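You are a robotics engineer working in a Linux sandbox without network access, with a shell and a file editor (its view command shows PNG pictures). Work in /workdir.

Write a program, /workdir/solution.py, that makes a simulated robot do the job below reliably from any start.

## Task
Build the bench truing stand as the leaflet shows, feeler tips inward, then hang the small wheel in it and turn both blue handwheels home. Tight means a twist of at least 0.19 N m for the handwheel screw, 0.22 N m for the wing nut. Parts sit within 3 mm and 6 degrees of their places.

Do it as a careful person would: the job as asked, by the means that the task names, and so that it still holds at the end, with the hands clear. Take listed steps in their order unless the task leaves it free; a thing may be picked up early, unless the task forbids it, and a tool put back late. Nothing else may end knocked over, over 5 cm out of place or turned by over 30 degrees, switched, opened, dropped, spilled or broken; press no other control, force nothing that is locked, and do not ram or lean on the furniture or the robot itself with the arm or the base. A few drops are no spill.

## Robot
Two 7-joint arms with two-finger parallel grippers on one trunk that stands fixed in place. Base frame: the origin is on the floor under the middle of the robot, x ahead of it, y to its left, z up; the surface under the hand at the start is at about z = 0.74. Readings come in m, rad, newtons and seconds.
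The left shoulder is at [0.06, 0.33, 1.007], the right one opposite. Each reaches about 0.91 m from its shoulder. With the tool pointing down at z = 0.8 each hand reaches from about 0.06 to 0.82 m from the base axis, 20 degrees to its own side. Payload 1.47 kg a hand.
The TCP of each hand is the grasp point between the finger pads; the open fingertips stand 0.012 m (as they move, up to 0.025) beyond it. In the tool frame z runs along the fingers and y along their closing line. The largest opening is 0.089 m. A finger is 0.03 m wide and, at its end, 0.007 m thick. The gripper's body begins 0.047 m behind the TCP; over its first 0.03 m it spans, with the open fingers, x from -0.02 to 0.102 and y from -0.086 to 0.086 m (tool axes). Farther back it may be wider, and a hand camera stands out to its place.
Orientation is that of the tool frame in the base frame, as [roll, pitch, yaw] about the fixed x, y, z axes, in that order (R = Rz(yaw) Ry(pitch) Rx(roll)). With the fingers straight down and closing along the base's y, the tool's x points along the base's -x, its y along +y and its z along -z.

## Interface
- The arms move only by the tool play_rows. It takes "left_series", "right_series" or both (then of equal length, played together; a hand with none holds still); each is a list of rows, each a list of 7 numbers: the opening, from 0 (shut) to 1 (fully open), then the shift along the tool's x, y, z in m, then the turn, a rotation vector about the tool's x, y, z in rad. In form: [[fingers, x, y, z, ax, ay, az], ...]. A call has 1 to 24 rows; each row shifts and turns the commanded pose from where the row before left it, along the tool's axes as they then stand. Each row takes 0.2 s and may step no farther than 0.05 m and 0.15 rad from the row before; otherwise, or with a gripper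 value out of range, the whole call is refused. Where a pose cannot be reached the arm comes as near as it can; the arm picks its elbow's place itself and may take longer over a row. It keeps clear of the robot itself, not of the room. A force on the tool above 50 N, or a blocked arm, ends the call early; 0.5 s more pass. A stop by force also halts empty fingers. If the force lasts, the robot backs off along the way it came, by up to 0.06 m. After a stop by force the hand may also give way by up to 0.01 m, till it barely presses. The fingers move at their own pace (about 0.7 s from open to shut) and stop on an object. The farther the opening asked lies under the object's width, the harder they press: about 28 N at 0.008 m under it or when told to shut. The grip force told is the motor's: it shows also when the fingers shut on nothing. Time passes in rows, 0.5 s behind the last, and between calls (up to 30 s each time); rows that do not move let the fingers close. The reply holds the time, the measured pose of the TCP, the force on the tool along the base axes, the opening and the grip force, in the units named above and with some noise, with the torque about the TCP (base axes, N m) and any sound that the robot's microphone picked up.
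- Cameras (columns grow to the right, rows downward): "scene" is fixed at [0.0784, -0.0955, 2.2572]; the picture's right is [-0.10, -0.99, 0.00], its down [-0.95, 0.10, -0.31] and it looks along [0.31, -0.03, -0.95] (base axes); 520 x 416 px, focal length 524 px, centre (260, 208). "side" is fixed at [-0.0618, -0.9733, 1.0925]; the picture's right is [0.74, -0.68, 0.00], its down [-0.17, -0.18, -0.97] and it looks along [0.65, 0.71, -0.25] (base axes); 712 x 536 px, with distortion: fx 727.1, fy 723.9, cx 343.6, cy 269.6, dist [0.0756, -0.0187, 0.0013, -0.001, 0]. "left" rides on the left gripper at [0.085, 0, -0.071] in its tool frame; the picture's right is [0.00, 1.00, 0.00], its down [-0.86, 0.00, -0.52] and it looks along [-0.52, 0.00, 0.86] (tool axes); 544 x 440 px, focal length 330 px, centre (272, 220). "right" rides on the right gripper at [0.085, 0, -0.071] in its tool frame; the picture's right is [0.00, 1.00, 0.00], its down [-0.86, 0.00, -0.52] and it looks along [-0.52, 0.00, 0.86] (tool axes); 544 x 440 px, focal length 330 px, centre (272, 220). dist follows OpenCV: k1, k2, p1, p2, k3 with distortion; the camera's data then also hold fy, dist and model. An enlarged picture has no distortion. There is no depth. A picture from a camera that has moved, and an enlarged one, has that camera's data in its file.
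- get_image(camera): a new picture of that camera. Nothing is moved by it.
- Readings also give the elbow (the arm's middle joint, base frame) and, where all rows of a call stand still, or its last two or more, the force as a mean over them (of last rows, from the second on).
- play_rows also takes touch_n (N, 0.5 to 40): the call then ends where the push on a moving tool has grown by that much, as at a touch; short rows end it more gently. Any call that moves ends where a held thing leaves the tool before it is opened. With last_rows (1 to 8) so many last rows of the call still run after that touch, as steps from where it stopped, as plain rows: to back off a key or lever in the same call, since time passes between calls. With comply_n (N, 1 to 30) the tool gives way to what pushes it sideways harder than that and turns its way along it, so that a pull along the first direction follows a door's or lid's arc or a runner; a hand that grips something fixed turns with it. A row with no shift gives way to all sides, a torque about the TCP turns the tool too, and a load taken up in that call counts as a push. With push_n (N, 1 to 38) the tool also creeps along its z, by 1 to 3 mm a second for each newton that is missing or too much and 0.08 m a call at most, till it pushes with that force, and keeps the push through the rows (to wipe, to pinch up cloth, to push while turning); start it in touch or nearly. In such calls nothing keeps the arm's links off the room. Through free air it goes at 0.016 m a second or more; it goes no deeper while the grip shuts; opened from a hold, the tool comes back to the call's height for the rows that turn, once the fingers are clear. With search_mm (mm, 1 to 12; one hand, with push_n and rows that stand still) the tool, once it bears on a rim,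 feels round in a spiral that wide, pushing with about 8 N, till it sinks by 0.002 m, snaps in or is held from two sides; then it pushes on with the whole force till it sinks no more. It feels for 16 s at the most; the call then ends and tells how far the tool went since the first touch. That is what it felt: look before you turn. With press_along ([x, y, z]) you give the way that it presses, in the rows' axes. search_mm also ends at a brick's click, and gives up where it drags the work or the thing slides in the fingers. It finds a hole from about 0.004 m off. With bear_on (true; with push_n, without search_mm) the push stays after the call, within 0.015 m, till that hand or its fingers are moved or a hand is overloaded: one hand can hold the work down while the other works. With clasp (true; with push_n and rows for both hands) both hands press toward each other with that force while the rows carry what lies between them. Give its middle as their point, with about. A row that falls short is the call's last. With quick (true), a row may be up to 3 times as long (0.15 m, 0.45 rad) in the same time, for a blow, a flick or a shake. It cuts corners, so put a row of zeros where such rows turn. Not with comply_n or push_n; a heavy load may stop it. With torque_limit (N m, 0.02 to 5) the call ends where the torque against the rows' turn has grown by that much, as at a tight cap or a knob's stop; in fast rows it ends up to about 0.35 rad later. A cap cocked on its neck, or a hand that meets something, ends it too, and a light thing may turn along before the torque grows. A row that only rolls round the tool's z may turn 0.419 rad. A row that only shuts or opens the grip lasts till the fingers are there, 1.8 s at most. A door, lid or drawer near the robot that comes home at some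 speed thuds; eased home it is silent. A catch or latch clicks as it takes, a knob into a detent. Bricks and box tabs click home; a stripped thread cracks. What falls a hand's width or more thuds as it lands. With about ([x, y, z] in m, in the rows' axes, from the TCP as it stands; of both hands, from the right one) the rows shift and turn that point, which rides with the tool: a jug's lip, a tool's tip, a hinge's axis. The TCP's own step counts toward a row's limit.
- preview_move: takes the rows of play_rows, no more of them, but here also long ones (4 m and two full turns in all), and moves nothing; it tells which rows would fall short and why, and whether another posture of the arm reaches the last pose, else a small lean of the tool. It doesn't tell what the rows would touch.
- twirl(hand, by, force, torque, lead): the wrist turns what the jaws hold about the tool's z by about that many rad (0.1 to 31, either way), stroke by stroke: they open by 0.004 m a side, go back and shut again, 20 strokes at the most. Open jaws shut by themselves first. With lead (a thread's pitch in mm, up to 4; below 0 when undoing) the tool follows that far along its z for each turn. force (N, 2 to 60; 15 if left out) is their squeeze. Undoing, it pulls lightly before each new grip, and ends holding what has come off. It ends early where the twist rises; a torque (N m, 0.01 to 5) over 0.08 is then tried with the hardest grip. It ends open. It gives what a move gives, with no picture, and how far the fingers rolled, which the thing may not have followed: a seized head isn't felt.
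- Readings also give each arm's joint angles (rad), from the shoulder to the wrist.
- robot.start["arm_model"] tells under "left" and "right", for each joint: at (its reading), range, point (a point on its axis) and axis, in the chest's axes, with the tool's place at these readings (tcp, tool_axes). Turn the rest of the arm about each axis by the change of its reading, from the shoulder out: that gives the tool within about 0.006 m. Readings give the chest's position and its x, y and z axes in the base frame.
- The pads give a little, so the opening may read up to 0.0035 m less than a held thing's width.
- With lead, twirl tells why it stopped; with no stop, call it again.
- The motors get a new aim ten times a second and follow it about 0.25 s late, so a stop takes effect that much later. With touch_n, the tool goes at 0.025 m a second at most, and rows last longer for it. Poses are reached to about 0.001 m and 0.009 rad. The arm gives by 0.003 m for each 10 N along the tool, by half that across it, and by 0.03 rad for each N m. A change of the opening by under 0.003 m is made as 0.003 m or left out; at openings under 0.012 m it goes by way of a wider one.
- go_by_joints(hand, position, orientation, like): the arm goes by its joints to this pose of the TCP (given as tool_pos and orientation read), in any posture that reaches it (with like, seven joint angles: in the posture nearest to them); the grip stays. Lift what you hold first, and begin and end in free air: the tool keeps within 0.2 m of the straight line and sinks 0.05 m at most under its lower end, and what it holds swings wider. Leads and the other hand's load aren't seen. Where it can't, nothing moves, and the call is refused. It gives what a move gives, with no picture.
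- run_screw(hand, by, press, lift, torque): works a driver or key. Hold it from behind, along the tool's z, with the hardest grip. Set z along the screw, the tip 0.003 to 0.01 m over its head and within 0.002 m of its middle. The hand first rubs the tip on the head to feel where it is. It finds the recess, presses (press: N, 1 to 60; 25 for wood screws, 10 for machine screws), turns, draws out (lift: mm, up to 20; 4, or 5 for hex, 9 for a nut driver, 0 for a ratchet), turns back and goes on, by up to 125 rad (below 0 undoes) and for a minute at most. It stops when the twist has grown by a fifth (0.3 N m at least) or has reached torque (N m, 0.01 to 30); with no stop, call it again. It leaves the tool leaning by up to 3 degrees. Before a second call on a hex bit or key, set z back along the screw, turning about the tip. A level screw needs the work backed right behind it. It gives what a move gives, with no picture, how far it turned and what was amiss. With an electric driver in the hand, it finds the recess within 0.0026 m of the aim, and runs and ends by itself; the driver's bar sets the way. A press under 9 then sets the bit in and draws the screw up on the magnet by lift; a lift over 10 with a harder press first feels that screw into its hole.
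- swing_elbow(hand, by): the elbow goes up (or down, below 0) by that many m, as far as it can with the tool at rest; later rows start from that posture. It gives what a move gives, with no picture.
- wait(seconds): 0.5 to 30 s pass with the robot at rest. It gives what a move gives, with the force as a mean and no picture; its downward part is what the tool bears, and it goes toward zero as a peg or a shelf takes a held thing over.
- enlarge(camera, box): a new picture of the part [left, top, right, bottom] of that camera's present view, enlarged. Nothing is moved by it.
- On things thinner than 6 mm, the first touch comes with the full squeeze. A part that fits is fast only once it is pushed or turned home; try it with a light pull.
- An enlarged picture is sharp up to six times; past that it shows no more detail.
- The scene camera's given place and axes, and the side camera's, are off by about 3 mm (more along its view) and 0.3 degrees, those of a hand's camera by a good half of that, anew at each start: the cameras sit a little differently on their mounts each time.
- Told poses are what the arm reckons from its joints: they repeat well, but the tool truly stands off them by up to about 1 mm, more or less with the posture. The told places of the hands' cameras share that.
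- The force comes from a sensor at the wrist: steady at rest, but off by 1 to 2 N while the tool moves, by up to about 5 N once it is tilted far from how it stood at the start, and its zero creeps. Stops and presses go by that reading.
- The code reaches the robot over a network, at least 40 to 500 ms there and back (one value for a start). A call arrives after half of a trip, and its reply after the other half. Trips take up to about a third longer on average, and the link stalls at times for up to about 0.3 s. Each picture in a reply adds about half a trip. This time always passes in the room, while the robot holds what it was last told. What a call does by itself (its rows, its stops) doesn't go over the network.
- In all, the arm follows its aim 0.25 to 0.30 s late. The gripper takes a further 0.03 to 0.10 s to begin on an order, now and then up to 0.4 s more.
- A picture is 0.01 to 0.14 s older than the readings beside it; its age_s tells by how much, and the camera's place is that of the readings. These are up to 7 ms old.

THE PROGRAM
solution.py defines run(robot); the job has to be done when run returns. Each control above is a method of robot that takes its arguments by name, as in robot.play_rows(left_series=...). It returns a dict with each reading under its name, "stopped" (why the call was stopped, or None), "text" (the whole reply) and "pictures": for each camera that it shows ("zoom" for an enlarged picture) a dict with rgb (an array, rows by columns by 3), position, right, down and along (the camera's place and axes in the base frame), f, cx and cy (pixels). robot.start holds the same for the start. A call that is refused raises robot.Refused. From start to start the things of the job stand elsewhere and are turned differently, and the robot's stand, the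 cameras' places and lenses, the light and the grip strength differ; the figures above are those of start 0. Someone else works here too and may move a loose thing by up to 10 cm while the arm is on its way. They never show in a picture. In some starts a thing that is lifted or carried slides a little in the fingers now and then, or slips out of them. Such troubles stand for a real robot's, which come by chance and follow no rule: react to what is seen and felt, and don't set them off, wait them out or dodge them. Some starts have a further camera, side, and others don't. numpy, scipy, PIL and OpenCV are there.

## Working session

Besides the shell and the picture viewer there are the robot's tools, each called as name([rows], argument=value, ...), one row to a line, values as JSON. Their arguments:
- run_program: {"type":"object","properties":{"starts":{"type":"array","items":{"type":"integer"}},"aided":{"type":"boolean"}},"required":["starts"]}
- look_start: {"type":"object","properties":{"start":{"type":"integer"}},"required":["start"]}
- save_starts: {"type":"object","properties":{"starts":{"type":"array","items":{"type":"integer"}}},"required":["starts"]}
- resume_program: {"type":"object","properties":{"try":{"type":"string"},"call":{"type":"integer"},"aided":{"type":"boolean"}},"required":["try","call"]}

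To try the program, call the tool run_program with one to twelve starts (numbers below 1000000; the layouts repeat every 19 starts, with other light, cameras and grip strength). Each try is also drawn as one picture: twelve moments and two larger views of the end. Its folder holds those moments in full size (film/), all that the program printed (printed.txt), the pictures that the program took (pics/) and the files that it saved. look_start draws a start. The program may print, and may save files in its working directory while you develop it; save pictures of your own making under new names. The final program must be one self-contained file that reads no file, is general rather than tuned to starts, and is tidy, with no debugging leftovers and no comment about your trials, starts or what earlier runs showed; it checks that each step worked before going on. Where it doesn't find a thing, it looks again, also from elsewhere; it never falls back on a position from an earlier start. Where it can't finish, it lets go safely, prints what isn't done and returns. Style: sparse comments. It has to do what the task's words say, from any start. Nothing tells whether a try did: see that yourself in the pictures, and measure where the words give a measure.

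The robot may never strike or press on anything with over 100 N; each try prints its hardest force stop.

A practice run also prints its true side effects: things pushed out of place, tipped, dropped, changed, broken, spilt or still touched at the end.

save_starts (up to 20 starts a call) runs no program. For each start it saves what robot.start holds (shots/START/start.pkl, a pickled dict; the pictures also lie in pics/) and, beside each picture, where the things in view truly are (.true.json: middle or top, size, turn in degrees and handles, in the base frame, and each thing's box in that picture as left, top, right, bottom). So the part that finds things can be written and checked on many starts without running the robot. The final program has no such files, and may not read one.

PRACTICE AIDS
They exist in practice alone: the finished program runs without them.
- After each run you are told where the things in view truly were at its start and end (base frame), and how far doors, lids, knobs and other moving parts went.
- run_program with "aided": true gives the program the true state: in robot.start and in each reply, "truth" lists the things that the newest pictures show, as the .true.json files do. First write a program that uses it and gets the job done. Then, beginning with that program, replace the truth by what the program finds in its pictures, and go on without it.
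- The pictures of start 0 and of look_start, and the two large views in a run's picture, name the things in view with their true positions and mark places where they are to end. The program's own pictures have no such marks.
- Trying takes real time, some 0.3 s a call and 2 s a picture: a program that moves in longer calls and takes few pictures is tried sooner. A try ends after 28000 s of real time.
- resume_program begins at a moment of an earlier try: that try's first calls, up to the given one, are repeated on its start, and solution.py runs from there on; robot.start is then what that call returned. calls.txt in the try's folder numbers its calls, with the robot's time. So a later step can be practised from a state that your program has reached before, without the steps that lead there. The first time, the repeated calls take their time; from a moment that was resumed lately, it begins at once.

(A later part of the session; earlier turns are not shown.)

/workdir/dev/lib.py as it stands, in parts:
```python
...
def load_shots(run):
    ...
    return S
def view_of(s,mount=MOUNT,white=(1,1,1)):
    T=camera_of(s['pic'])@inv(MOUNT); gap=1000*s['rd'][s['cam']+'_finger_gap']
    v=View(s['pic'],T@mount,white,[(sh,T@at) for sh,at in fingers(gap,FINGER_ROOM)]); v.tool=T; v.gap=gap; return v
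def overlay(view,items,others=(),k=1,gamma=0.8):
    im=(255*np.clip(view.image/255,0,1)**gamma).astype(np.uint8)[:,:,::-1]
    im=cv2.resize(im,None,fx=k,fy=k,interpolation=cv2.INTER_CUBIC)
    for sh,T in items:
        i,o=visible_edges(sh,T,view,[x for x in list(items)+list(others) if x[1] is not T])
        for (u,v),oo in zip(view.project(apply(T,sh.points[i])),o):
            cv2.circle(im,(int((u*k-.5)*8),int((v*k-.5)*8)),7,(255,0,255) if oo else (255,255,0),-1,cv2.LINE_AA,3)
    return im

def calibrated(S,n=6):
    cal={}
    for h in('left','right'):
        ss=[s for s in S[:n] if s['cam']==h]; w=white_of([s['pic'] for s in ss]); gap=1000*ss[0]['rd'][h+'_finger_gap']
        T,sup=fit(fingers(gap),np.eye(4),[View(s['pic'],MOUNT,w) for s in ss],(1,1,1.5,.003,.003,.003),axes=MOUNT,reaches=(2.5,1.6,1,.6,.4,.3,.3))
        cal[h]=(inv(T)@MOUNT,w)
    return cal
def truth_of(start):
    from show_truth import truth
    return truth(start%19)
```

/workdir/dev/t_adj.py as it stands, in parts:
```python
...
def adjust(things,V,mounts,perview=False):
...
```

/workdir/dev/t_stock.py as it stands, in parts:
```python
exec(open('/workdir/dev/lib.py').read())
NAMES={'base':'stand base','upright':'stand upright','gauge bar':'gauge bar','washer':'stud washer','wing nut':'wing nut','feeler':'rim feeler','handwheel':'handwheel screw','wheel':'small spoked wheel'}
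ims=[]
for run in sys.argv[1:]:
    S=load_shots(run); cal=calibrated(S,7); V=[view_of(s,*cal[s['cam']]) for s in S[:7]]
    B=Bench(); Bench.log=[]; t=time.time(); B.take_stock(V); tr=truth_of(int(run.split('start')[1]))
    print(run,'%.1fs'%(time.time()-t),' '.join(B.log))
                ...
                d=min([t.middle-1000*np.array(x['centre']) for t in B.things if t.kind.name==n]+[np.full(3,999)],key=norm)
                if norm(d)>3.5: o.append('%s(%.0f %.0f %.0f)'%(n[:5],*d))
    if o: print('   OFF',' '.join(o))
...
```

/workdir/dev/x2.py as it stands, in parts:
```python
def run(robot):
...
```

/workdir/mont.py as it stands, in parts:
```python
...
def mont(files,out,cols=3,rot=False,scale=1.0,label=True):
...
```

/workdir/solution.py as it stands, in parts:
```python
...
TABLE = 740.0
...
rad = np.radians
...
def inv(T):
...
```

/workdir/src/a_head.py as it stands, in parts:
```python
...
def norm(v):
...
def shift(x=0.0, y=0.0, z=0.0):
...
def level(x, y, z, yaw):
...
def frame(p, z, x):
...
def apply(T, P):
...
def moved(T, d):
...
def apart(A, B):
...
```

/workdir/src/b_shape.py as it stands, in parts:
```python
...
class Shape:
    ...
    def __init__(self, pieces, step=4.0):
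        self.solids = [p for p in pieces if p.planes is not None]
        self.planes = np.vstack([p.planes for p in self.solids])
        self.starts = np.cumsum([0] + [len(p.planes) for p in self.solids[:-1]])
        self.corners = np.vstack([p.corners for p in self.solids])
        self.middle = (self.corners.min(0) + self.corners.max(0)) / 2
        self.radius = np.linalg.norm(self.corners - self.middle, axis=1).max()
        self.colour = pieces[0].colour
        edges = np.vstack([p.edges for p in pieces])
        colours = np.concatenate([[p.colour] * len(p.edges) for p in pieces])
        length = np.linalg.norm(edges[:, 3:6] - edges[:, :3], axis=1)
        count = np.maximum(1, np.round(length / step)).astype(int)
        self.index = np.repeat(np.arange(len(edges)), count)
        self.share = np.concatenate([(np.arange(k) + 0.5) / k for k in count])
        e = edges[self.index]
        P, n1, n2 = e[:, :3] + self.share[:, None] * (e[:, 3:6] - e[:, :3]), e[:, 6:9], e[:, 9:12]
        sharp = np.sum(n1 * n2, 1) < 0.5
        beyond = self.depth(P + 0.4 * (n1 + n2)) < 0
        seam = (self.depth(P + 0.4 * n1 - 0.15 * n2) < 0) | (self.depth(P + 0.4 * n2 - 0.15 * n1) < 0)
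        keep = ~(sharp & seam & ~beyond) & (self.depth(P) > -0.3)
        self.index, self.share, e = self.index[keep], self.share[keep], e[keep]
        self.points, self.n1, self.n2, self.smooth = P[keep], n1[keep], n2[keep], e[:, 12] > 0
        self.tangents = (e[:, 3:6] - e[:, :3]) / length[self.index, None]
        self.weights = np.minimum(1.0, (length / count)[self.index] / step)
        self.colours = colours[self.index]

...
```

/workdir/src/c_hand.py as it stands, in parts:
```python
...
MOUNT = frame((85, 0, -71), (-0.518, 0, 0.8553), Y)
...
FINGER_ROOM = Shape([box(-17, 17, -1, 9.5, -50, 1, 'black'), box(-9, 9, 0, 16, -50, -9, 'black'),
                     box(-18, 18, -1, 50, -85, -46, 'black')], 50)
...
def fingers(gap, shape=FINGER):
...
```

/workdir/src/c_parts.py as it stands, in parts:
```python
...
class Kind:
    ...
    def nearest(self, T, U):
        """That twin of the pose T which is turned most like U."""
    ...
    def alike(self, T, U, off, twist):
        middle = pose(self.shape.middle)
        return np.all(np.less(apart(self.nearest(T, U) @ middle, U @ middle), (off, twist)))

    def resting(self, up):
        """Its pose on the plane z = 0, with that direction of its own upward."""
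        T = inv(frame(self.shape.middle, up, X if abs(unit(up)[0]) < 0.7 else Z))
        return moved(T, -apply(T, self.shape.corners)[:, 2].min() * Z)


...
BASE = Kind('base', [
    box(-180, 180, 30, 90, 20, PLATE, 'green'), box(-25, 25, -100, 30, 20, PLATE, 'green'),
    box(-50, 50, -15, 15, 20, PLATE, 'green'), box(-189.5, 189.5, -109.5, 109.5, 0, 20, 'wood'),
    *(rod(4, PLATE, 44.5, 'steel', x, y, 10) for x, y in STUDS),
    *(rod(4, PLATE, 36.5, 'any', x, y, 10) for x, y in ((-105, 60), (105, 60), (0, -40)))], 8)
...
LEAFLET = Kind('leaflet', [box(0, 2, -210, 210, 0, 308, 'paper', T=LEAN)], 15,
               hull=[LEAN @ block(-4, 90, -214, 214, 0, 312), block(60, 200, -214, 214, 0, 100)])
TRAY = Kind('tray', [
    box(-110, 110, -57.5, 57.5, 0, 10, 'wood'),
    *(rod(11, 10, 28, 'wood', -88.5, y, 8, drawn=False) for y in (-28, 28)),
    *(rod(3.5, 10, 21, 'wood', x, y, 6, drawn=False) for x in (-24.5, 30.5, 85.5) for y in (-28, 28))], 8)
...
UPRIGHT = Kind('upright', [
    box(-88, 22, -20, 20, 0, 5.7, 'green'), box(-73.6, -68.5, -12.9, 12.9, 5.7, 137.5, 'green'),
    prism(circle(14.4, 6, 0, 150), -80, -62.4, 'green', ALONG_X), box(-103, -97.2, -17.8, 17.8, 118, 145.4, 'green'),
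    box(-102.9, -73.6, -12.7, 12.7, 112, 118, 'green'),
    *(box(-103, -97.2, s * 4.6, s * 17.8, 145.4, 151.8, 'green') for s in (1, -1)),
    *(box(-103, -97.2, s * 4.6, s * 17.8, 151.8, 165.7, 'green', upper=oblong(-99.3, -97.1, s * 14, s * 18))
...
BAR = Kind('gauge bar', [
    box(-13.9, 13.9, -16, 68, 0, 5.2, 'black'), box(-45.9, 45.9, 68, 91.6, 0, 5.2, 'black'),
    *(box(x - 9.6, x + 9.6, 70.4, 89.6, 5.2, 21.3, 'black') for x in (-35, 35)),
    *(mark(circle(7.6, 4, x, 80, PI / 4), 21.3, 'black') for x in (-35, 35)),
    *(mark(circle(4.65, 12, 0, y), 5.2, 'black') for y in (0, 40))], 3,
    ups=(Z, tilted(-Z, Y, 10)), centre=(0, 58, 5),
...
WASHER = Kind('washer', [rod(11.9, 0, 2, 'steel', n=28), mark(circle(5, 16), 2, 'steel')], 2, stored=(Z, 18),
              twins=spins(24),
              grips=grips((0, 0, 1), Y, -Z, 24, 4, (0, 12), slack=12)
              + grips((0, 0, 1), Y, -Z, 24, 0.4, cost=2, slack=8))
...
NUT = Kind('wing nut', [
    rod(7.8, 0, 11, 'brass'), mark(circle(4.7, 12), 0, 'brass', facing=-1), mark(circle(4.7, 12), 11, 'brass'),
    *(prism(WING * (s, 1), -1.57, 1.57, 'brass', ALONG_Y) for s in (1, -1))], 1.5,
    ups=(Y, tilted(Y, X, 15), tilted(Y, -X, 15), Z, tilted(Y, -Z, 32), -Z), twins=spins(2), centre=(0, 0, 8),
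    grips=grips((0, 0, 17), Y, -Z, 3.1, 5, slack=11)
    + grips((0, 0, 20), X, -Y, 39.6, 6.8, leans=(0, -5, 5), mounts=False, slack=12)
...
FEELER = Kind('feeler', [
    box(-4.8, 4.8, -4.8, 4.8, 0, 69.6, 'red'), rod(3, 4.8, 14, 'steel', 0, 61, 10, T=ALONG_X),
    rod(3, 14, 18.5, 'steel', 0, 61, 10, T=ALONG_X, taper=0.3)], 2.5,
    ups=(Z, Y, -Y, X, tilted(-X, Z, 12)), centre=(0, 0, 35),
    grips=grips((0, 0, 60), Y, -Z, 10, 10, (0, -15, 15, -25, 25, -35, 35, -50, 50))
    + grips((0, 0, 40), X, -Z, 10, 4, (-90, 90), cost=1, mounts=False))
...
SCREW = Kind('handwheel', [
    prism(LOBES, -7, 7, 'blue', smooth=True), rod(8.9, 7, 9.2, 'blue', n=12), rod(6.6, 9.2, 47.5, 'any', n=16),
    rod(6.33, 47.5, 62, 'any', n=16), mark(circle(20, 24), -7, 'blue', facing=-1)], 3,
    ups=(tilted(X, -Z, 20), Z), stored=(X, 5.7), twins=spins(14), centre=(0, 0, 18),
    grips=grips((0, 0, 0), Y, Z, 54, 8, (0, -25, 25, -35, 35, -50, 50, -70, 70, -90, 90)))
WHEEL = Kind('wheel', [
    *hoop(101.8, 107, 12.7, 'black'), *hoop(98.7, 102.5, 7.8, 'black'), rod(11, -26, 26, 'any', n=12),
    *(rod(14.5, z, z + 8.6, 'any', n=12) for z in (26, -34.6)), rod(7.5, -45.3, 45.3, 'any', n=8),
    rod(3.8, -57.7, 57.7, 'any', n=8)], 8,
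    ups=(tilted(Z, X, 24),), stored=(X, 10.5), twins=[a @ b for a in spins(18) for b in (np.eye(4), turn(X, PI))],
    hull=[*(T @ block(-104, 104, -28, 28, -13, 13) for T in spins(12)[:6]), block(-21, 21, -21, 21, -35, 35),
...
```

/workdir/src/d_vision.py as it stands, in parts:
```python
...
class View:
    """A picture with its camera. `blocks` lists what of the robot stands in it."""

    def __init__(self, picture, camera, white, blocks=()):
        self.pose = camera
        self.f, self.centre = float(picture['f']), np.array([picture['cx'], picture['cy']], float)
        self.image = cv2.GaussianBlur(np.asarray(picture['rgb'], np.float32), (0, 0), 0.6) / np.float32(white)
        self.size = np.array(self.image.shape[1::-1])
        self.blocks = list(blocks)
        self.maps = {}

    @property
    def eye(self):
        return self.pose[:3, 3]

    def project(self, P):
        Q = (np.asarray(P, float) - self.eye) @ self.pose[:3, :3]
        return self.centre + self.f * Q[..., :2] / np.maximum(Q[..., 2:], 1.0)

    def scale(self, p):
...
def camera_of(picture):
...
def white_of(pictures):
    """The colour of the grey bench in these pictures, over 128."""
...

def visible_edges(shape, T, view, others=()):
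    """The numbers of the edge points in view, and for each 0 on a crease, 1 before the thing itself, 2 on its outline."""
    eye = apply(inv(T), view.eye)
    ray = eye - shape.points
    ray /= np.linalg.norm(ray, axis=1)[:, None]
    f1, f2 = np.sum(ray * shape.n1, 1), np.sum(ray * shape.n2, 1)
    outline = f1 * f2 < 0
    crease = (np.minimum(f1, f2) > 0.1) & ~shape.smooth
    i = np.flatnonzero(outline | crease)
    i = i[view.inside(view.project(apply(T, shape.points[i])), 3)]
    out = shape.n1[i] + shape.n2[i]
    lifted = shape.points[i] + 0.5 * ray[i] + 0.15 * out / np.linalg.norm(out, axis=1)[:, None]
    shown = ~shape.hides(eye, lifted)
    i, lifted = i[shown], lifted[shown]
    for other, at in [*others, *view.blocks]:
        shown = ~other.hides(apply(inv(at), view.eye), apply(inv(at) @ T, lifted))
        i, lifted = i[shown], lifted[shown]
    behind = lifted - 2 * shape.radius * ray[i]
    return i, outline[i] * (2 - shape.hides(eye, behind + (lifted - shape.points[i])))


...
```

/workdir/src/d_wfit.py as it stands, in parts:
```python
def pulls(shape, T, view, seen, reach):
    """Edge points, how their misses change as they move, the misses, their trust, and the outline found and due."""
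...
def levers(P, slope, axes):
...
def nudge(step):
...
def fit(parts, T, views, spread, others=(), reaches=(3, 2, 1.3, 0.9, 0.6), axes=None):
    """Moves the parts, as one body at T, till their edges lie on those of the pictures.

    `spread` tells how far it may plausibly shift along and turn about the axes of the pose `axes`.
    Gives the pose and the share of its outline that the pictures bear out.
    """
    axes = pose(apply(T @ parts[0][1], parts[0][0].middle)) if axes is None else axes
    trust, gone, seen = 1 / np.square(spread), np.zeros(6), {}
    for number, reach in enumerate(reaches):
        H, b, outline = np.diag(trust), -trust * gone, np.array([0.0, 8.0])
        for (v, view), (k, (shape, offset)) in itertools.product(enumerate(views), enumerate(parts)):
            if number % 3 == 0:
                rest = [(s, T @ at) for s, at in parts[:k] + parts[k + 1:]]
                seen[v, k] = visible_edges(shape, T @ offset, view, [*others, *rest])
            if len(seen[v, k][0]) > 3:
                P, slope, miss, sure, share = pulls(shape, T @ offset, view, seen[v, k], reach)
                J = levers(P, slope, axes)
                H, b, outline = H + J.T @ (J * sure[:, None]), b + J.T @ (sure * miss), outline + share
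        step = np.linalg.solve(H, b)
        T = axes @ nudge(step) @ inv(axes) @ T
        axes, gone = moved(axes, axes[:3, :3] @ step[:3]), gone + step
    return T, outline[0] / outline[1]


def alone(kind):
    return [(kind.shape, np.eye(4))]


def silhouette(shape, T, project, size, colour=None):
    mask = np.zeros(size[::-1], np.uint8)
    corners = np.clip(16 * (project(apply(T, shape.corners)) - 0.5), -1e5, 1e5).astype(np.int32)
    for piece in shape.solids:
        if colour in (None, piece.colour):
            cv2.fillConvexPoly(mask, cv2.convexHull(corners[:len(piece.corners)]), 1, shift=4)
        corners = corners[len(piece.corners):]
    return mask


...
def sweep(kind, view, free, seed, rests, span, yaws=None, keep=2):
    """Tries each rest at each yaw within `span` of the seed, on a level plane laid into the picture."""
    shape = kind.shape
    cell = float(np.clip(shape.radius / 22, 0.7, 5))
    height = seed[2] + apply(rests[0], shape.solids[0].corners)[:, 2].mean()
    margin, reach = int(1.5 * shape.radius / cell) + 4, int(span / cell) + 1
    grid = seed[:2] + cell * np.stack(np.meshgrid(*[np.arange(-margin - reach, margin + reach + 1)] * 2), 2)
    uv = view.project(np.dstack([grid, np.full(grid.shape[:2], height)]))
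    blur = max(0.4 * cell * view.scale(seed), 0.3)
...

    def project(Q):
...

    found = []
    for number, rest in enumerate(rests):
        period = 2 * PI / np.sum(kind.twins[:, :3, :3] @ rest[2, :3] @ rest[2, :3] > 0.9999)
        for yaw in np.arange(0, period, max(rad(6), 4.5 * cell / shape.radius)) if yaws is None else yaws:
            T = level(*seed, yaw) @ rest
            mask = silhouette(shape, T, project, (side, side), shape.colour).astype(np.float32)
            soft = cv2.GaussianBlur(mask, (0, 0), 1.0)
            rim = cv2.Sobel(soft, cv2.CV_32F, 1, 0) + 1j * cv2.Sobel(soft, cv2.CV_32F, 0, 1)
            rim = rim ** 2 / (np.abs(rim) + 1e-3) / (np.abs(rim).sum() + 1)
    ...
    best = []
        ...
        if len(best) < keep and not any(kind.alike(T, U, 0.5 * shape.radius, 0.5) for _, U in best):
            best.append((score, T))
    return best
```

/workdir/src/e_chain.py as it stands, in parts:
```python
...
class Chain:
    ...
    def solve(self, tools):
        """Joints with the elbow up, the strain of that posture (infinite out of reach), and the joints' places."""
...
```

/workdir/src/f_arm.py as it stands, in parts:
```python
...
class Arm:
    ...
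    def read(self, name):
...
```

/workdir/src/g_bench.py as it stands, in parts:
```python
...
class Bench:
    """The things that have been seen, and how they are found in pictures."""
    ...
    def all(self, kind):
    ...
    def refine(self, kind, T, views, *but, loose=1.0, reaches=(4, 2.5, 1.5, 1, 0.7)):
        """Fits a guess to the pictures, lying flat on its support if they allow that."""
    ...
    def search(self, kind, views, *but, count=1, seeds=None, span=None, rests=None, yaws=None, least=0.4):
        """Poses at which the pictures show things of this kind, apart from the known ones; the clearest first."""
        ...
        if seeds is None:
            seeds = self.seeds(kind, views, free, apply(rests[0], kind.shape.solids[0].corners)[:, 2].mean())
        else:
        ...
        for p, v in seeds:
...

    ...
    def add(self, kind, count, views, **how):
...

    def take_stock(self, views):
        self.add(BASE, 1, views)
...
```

```bash
cd /workdir; python3 - <<'E'
s=open('src/d_wfit.py').read()
s=s.replace('''    found = []
    for number, rest in enumerate(rests):''','''    found, step = [], 4.5 * cell / shape.radius
    for number, rest in enumerate(rests):''')
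s=s.replace("np.arange(0, period, max(rad(6), 4.5 * cell / shape.radius))","np.arange(0, period, step)")
s=s.replace('''            best.append((score, T))
    return best
''','''            best.append((score, T))
    if yaws is None:
        for k, (_, T) in enumerate(best):
            p = np.r_[apply(T, shape.middle)[:2], seed[2]]
            best[k] = sweep(kind, view, free, p, [moved(T, -p)], 6 * cell, step * np.linspace(-0.9, 0.9, 7), 1)[0]
    return best
''')
s=s.replace('''def alone(''','''def adjust(things, views, mounts):
    """Fits the cameras' seats on the hands, the level things' places and each view's stance to all pictures at once."""
    sides, seats = list(mounts), dict(mounts)
    spread = [(1.7, 1.7, 2.5, 0.005, 0.005, 0.006)] * len(sides) + [(9, 9, 0.1, 0.002, 0.002, 0.1)] * len(things)
    trust = 1 / np.square(spread + [(0.5, 0.5, 0.5, 0.001, 0.001, 0.001)] * len(views))
    gone = np.zeros(trust.shape)
    for reach in (5, 3.5, 2.5, 1.5, 1, 0.8, 0.8):
        H, b = np.diag(trust.ravel()), -(trust * gone).ravel()
        placed = [(t.kind.shape, t.pose) for t in things]
        for v, view in enumerate(views, len(spread)):
            for k, (shape, T) in enumerate(placed + [(s, view.tool @ at) for s, at in fingers(view.gap)]):
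                loose = k < len(placed)
                seen = visible_edges(shape, T, view, placed[:k] + placed[k + 1:] + view.blocks if loose else ())
                if len(seen[0]) > 3 and shape.colour != 'paper':
                    P, slope, miss, sure, _ = pulls(shape, T, view, seen, reach if loose else reach / 2.5)
                    J = np.zeros((len(P), *trust.shape))
                    J[:, sides.index(view.side)] = -levers(P, slope, view.pose)
                    if loose:
                        J[:, len(sides) + k] = levers(P, slope, pose(things[k].middle))
                        J[:, v] = -levers(P, slope, view.tool)
                    J, sure = J.reshape(len(P), -1), sure * (1 if loose else 0.2)
                    H, b = H + J.T @ (J * sure[:, None]), b + J.T @ (sure * miss)
        gone += (steps := np.linalg.solve(H, b).reshape(-1, 6))
        seats = {side: seats[side] @ nudge(step) for side, step in zip(sides, steps)}
        for thing, step in zip(things, steps[len(sides):]):
            thing.pose = pose(thing.middle) @ nudge(step) @ pose(-thing.middle) @ thing.pose
        for view, step in zip(views, steps[len(spread):]):
            view.tool, view.mount = view.tool @ nudge(step), seats[view.side]
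    return seats


def alone(''')
s=s.replace("visible_edges(shape, T @ offset, view, [*others, *rest])","visible_edges(shape, T @ offset, view, [*others, *rest, *view.blocks])")
open('src/d_wfit.py','w').write(s)
s=open('src/d_vision.py').read()
s=s.replace('''    """A picture with its camera. `blocks` lists what of the robot stands in it."""

    def __init__(self, picture, camera, white, blocks=()):
        self.pose = camera
''','''    """A picture from a hand's camera."""

    def __init__(self, picture, side, mount, white, gap):
        self.side, self.tool, self.mount, self.gap = side, camera_of(picture) @ inv(MOUNT), mount, gap
''')
s=s.replace('''        self.blocks = list(blocks)
        self.maps = {}
''','''        self.maps = {}

    @property
    def pose(self):
        return self.tool @ self.mount

    @property
    def blocks(self):
        return [(shape, self.tool @ at) for shape, at in fingers(self.gap, FINGER_ROOM)]
''')
s=s.replace("for other, at in [*others, *view.blocks]:","for other, at in others:").replace("def visible_edges(shape, T, view, others=()):","def visible_edges(shape, T, view, others):")
open('src/d_vision.py','w').write(s)
s=open('src/g_bench.py').read()
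i=s.index('    def take_stock(')
s=s[:i]+'''    def find_large(self, views):
        self.add(BASE, 1, views)
        for base in self.all(BASE):
            self.add(LEAFLET, 1, views, seeds=[base.middle + (140, 0, 0)], span=90, yaws=rad(np.arange(-12, 13, 3)),
                     least=0.25)
        for kind, count in ((TRAY, 1), (BAR, 1), (UPRIGHT, 2)):
            self.add(kind, count, views, rests=kind.rests[:1])

    def find_rest(self, views):
        for kind, count in ((UPRIGHT, 2), (WHEEL, 1), (SCREW, 2), (FEELER, 2)):
            self.add(kind, count, views, rests=kind.rests[:1], least=0.3)
        self.add(NUT, 3, views, rests=NUT.rests[:4], least=0.3)
        self.add(WASHER, 3, views, seeds=[t.middle for t in self.all(TRAY)], span=110, rests=[shift(0, 0, 8)], least=0.3)
'''
open('src/g_bench.py','w').write(s)
s=open('dev/lib.py').read()
i=s.index('def view_of'); j=s.index('def overlay')
s=s[:i]+'''def view_of(s,mount=MOUNT,white=(1,1,1)): return View(s['pic'],s['cam'],mount,white,1000*s['rd'][s['cam']+'_finger_gap'])
'''+s[j:]
s=s.replace("if x[1] is not T])","if x[1] is not T]+view.blocks)")
i=s.index('def calibrated'); j=s.index('def truth_of')
s=s[:i]+'''def calibrated(S,n=7):
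    W={h:white_of([s['pic'] for s in S[:n] if s['cam']==h]) for h in('left','right')}
    m=adjust([],[view_of(s,MOUNT,W[s['cam']]) for s in S[:n]],dict(left=MOUNT,right=MOUNT))
    return {h:(m[h],W[h]) for h in W}
'''+s[j:]
open('dev/lib.py','w').write(s)
s=open('dev/t_stock.py').read()
s=s.replace("S=load_shots(run); cal=calibrated(S,7); V=[view_of(s,*cal[s['cam']]) for s in S[:7]]","""S=load_shots(run); cal=calibrated(S,7); d=pickle.load(open(f'/workdir/shots/{run.split("start")[1]}/start.pkl','rb'))
    S=S[:7]+[dict(pic=d['pictures'][h],cam=h,rd=d) for h in('left','right')]; V=[view_of(s,*cal[s['cam']]) for s in S]""")
s=s.replace("B.take_stock(V);","B.find_large(V); adjust(B.things,V,{h:cal[h][0] for h in cal}); B.find_rest(V);")
s=s.replace("norm(d)>3.5","norm(d)>3.9")
open('dev/t_stock.py','w').write(s)
E
export OMP_NUM_THREADS=1 OPENBLAS_NUM_THREADS=1; (python3 dev/t_stock.py 008_start{4,5,6,10,11} 007_start{0,1} > /tmp/a &  python3 dev/t_stock.py 008_start{7,8,9,12,13} 007_start{2,3} > /tmp/b; wait); cat /tmp/a /tmp/b | sed 's/base:.*tray/tray/'
```

```text
008_start4 22.9s tray: 75/141 29/59 gauge: 59/158 32/58 uprig: 71/121 54/111 wheel: 71/110 9/52 handw: 60/100 58/91 37/104 feele: 68/111 56/98 wing : 61/91 58/109 56/103 washe: 89/151 88/140 88/140 35/74
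   OFF feele(9 7 -0)
008_start5 23.8s tray: 74/138 57/64 gauge: 69/151 19/72 uprig: 64/121 52/116 wheel: 53/82 9/50 handw: 53/122 43/103 35/122 feele: 60/103 49/102 wing : 60/104 59/102 54/119 washe: 84/154 83/133 81/152 29/67
008_start6 23.7s tray: 82/134 38/58 gauge: 69/154 20/58 uprig: 74/119 74/116 wheel: 67/98 14/53 handw: 61/108 44/113 34/114 feele: 47/86 27/83 wing : 65/111 63/108 51/101 washe: 88/147 85/154 83/136 32/72
   OFF feele(12 0 -2) feele(10 56 -2) handw(4 0 -0)
008_start10 24.8s tray: 62/135 44/62 gauge: 67/154 22/61 uprig: 76/113 50/122 wheel: 59/102 14/60 handw: 56/118 44/118 33/119 feele: 43/97 17/91 wing : 49/102 42/71 41/88 washe: 86/155 82/150 79/126 27/67
   OFF feele(2 -58 -0)
008_start11 22.3s tray: 78/140 45/99 gauge: 58/136 25/64 uprig: 50/125 48/105 wheel: 37/89 14/54 handw: 50/76 44/96 36/97 feele: 62/114 61/95 wing : 64/119 64/115 53/100 washe: 86/148 85/145 84/151 20/72
   OFF handw(-5 -2 -0)
007_start0 21.4s tray: 77/143 56/95 gauge: 84/159 12/68 uprig: 65/112 61/113 wheel: 43/79 10/39 handw: 60/121 52/82 42/120 feele: 63/113 59/57 wing : 65/106 61/76 50/98 washe: 86/147 84/140 81/127 26/60
   OFF gauge(4 -2 -6) wing (5 -1 -2) feele(4 -1 -2) feele(4 -1 -2) handw(7 -3 -0) wheel(-5 2 -0)
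007_start1 21.0s tray: 76/138 24/68 gauge: 60/110 21/66 uprig: 64/98 53/106 wheel: 62/107 14/53 handw: 56/114 49/113 33/116 feele: 63/85 58/98 wing : 44/84 42/89 42/86 washe: 86/156 85/155 81/146 21/57
   OFF gauge(-0 0 -5)
008_start7 20.8s tray: 79/144 37/82 gauge: 58/88 31/64 uprig: 74/101 55/112 wheel: 54/97 13/53 handw: 50/118 50/111 37/120 feele: 64/100 63/101 wing : 63/118 56/105 55/101 washe: 91/153 89/158 87/145 18/62
008_start8 23.8s tray: 73/135 38/106 gauge: 64/145 33/55 uprig: 65/118 65/106 wheel: 61/110 10/42 handw: 69/112 47/117 38/114 feele: 56/119 52/106 wing : 57/104 55/77 53/111 washe: 90/153 90/157 88/147 40/92
   OFF feele(3 9 -0)
008_start9 21.6s tray: 82/137 35/65 gauge: 67/153 36/69 uprig: 70/107 64/107 wheel: 64/114 17/57 handw: 55/108 42/93 32/109 feele: 44/105 31/88 wing : 58/100 52/99 45/102 washe: 89/150 88/149 84/144 39/68
   OFF feele(6 9 16) feele(6 -5 -2)
008_start12 24.6s tray: 78/137 33/84 gauge: 68/154 35/69 uprig: 73/106 60/118 wheel: 53/100 12/56 handw: 56/103 51/78 35/107 feele: 70/72 21/96 wing : 66/105 61/116 56/102 washe: 88/153 86/143 82/131 43/69
   OFF feele(1 56 -0)
008_start13 23.9s tray: 73/145 25/64 gauge: 53/148 40/76 uprig: 78/111 56/119 6/32 wheel: 37/104 10/45 handw: 64/101 64/120 38/120 feele: 63/114 47/94 12/45 wing : 59/116 57/104 52/102 washe: 90/158 90/152 87/144 32/62
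   OFF feele(7 -6 -0) wheel(-4 -1 -0)
007_start2 20.9s tray: 84/128 33/58 gauge: 86/151 33/66 uprig: 72/122 68/104 wheel: 28/75 11/38 handw: 59/109 41/107 30/112 feele: 71/108 50/107 wing : 65/102 61/107 58/108 washe: 84/148 82/132 82/143 33/53
   OFF feele(8 -5 -1) wheel(999 999 999)
007_start3 19.9s tray: 79/140 35/91 gauge: 68/157 43/60 uprig: 72/117 64/101 wheel: 27/106 13/39 handw: 59/121 51/108 37/108 feele: 64/88 49/98 wing : 63/100 58/74 57/99 washe: 89/153 88/160 88/146 26/60
   OFF handw(4 -2 -0) wheel(999 999 999)
```

```bash
cd /workdir; python3 - <<'E'
s=open('src/b_shape.py').read()
s=s.replace('''        self.colour = pieces[0].colour
''','''        self.colour = pieces[0].colour
        main = np.vstack([p.corners for p in self.solids if p.colour == self.colour])
        self.core = (main.min(0) + main.max(0)) / 2
''')
open('src/b_shape.py','w').write(s)
s=open('src/c_parts.py').read()
s=s.replace('''        middle = pose(self.shape.middle)
        return np.all(np.less(apart(self.nearest(T, U) @ middle, U @ middle), (off, twist)))''','''        core = pose(self.shape.core)
        return np.all(np.less(apart(self.nearest(T, U) @ core, U @ core), (off, twist)))''')
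open('src/c_parts.py','w').write(s)
s=open('src/d_wfit.py').read()
s=s.replace("apply(rests[0], shape.solids[0].corners)[:, 2].mean()","apply(rests[0], shape.core)[2]")
s=s.replace('''            mask = silhouette(shape, T, project, (side, side), shape.colour).astype(np.float32)
            soft = cv2.GaussianBlur(mask, (0, 0), 1.0)
''','''            whole = silhouette(shape, T, project, (side, side), shape.colour).astype(np.float32)
            mask, soft = np.maximum(whole - 1, 0), cv2.GaussianBlur(np.sqrt(whole), (0, 0), 1.0)
''')
s=s.replace('''def silhouette(shape, T, project, size, colour=None):
''','''def silhouette(shape, T, project, size, colour=None):
    """2 where the thing has that colour, 1 over the rest of it."""
''')
s=s.replace('''    for piece in shape.solids:
        if colour in (None, piece.colour):
            cv2.fillConvexPoly(mask, cv2.convexHull(corners[:len(piece.corners)]), 1, shift=4)
        corners = corners[len(piece.corners):]
''','''    outlines = np.split(corners, np.cumsum([len(piece.corners) for piece in shape.solids]))
    for value, k in sorted((1 + (piece.colour == colour), k) for k, piece in enumerate(shape.solids)):
        cv2.fillConvexPoly(mask, cv2.convexHull(outlines[k]), value, shift=4)
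''')
s=s.replace("p = np.r_[apply(T, shape.middle)[:2], seed[2]]","p = np.r_[apply(T, shape.core)[:2], seed[2]]")
open('src/d_wfit.py','w').write(s)
s=open('src/c_parts.py').read()
s=s.replace("T = inv(frame(self.shape.middle, up,","T = inv(frame(self.shape.core, up,")
open('src/c_parts.py','w').write(s)
s=open('src/g_bench.py').read()
s=s.replace("apply(rests[0], kind.shape.solids[0].corners)[:, 2].mean()","apply(rests[0], kind.shape.core)[2]")
open('src/g_bench.py','w').write(s)
E
cat > /tmp/t.py <<'E'
exec(open('/workdir/dev/lib.py').read())
ims=[]
for run in sys.argv[1:]:
    S=load_shots(run); cal=calibrated(S,7); V=[view_of(s,*cal[s['cam']]) for s in S[:7]]
    x=[x for x in truth_of(int(run.split('start')[1])) if 'spoked' in x['name']][0]; p=1000*np.array(x['centre'])
    B=Bench()
    T=level(*p[:2],TABLE,rad(x['yaw']+90))@WHEEL.rests[0]
    U,sup=B.refine(WHEEL,T,V); print(U[:3,3]-p,U[:3,2],T[:3,2],sup)
    F=B.search(WHEEL,V,rests=WHEEL.rests[:1],least=0.1); print([(f[:3,3]-p,f[:3,2]) for f in F],B.log[-3:])
    for k in (2,3):
        im=overlay(V[k],[(WHEEL.shape,U)],k=1.6); ims.append(cv2.getRectSubPix(im,(400,460),tuple(1.6*V[k].project(p))))
mont(ims,'/tmp/m.png',cols=4,scale=.8)
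E
python3 /tmp/t.py 007_start{2,3}
```

```text
[ 0.09  0.27 -0.23] [ 0.06 -1.    0.  ] [ 0.07 -1.    0.  ] 0.6560378662039493
[(array([ 0.1 ,  0.26, -0.23]), array([-0.06,  1.  , -0.  ]))] ['wheel:', '65/70', '18/32']
[-0.68  0.01 -0.26] [ 0.27 -0.96 -0.  ] [ 0.28 -0.96  0.  ] 0.7047742140419793
[(array([ 3.56,  1.6 , -0.23]), array([-0.26,  0.97, -0.  ]))] ['wheel:', '45/105', '10/32']
```

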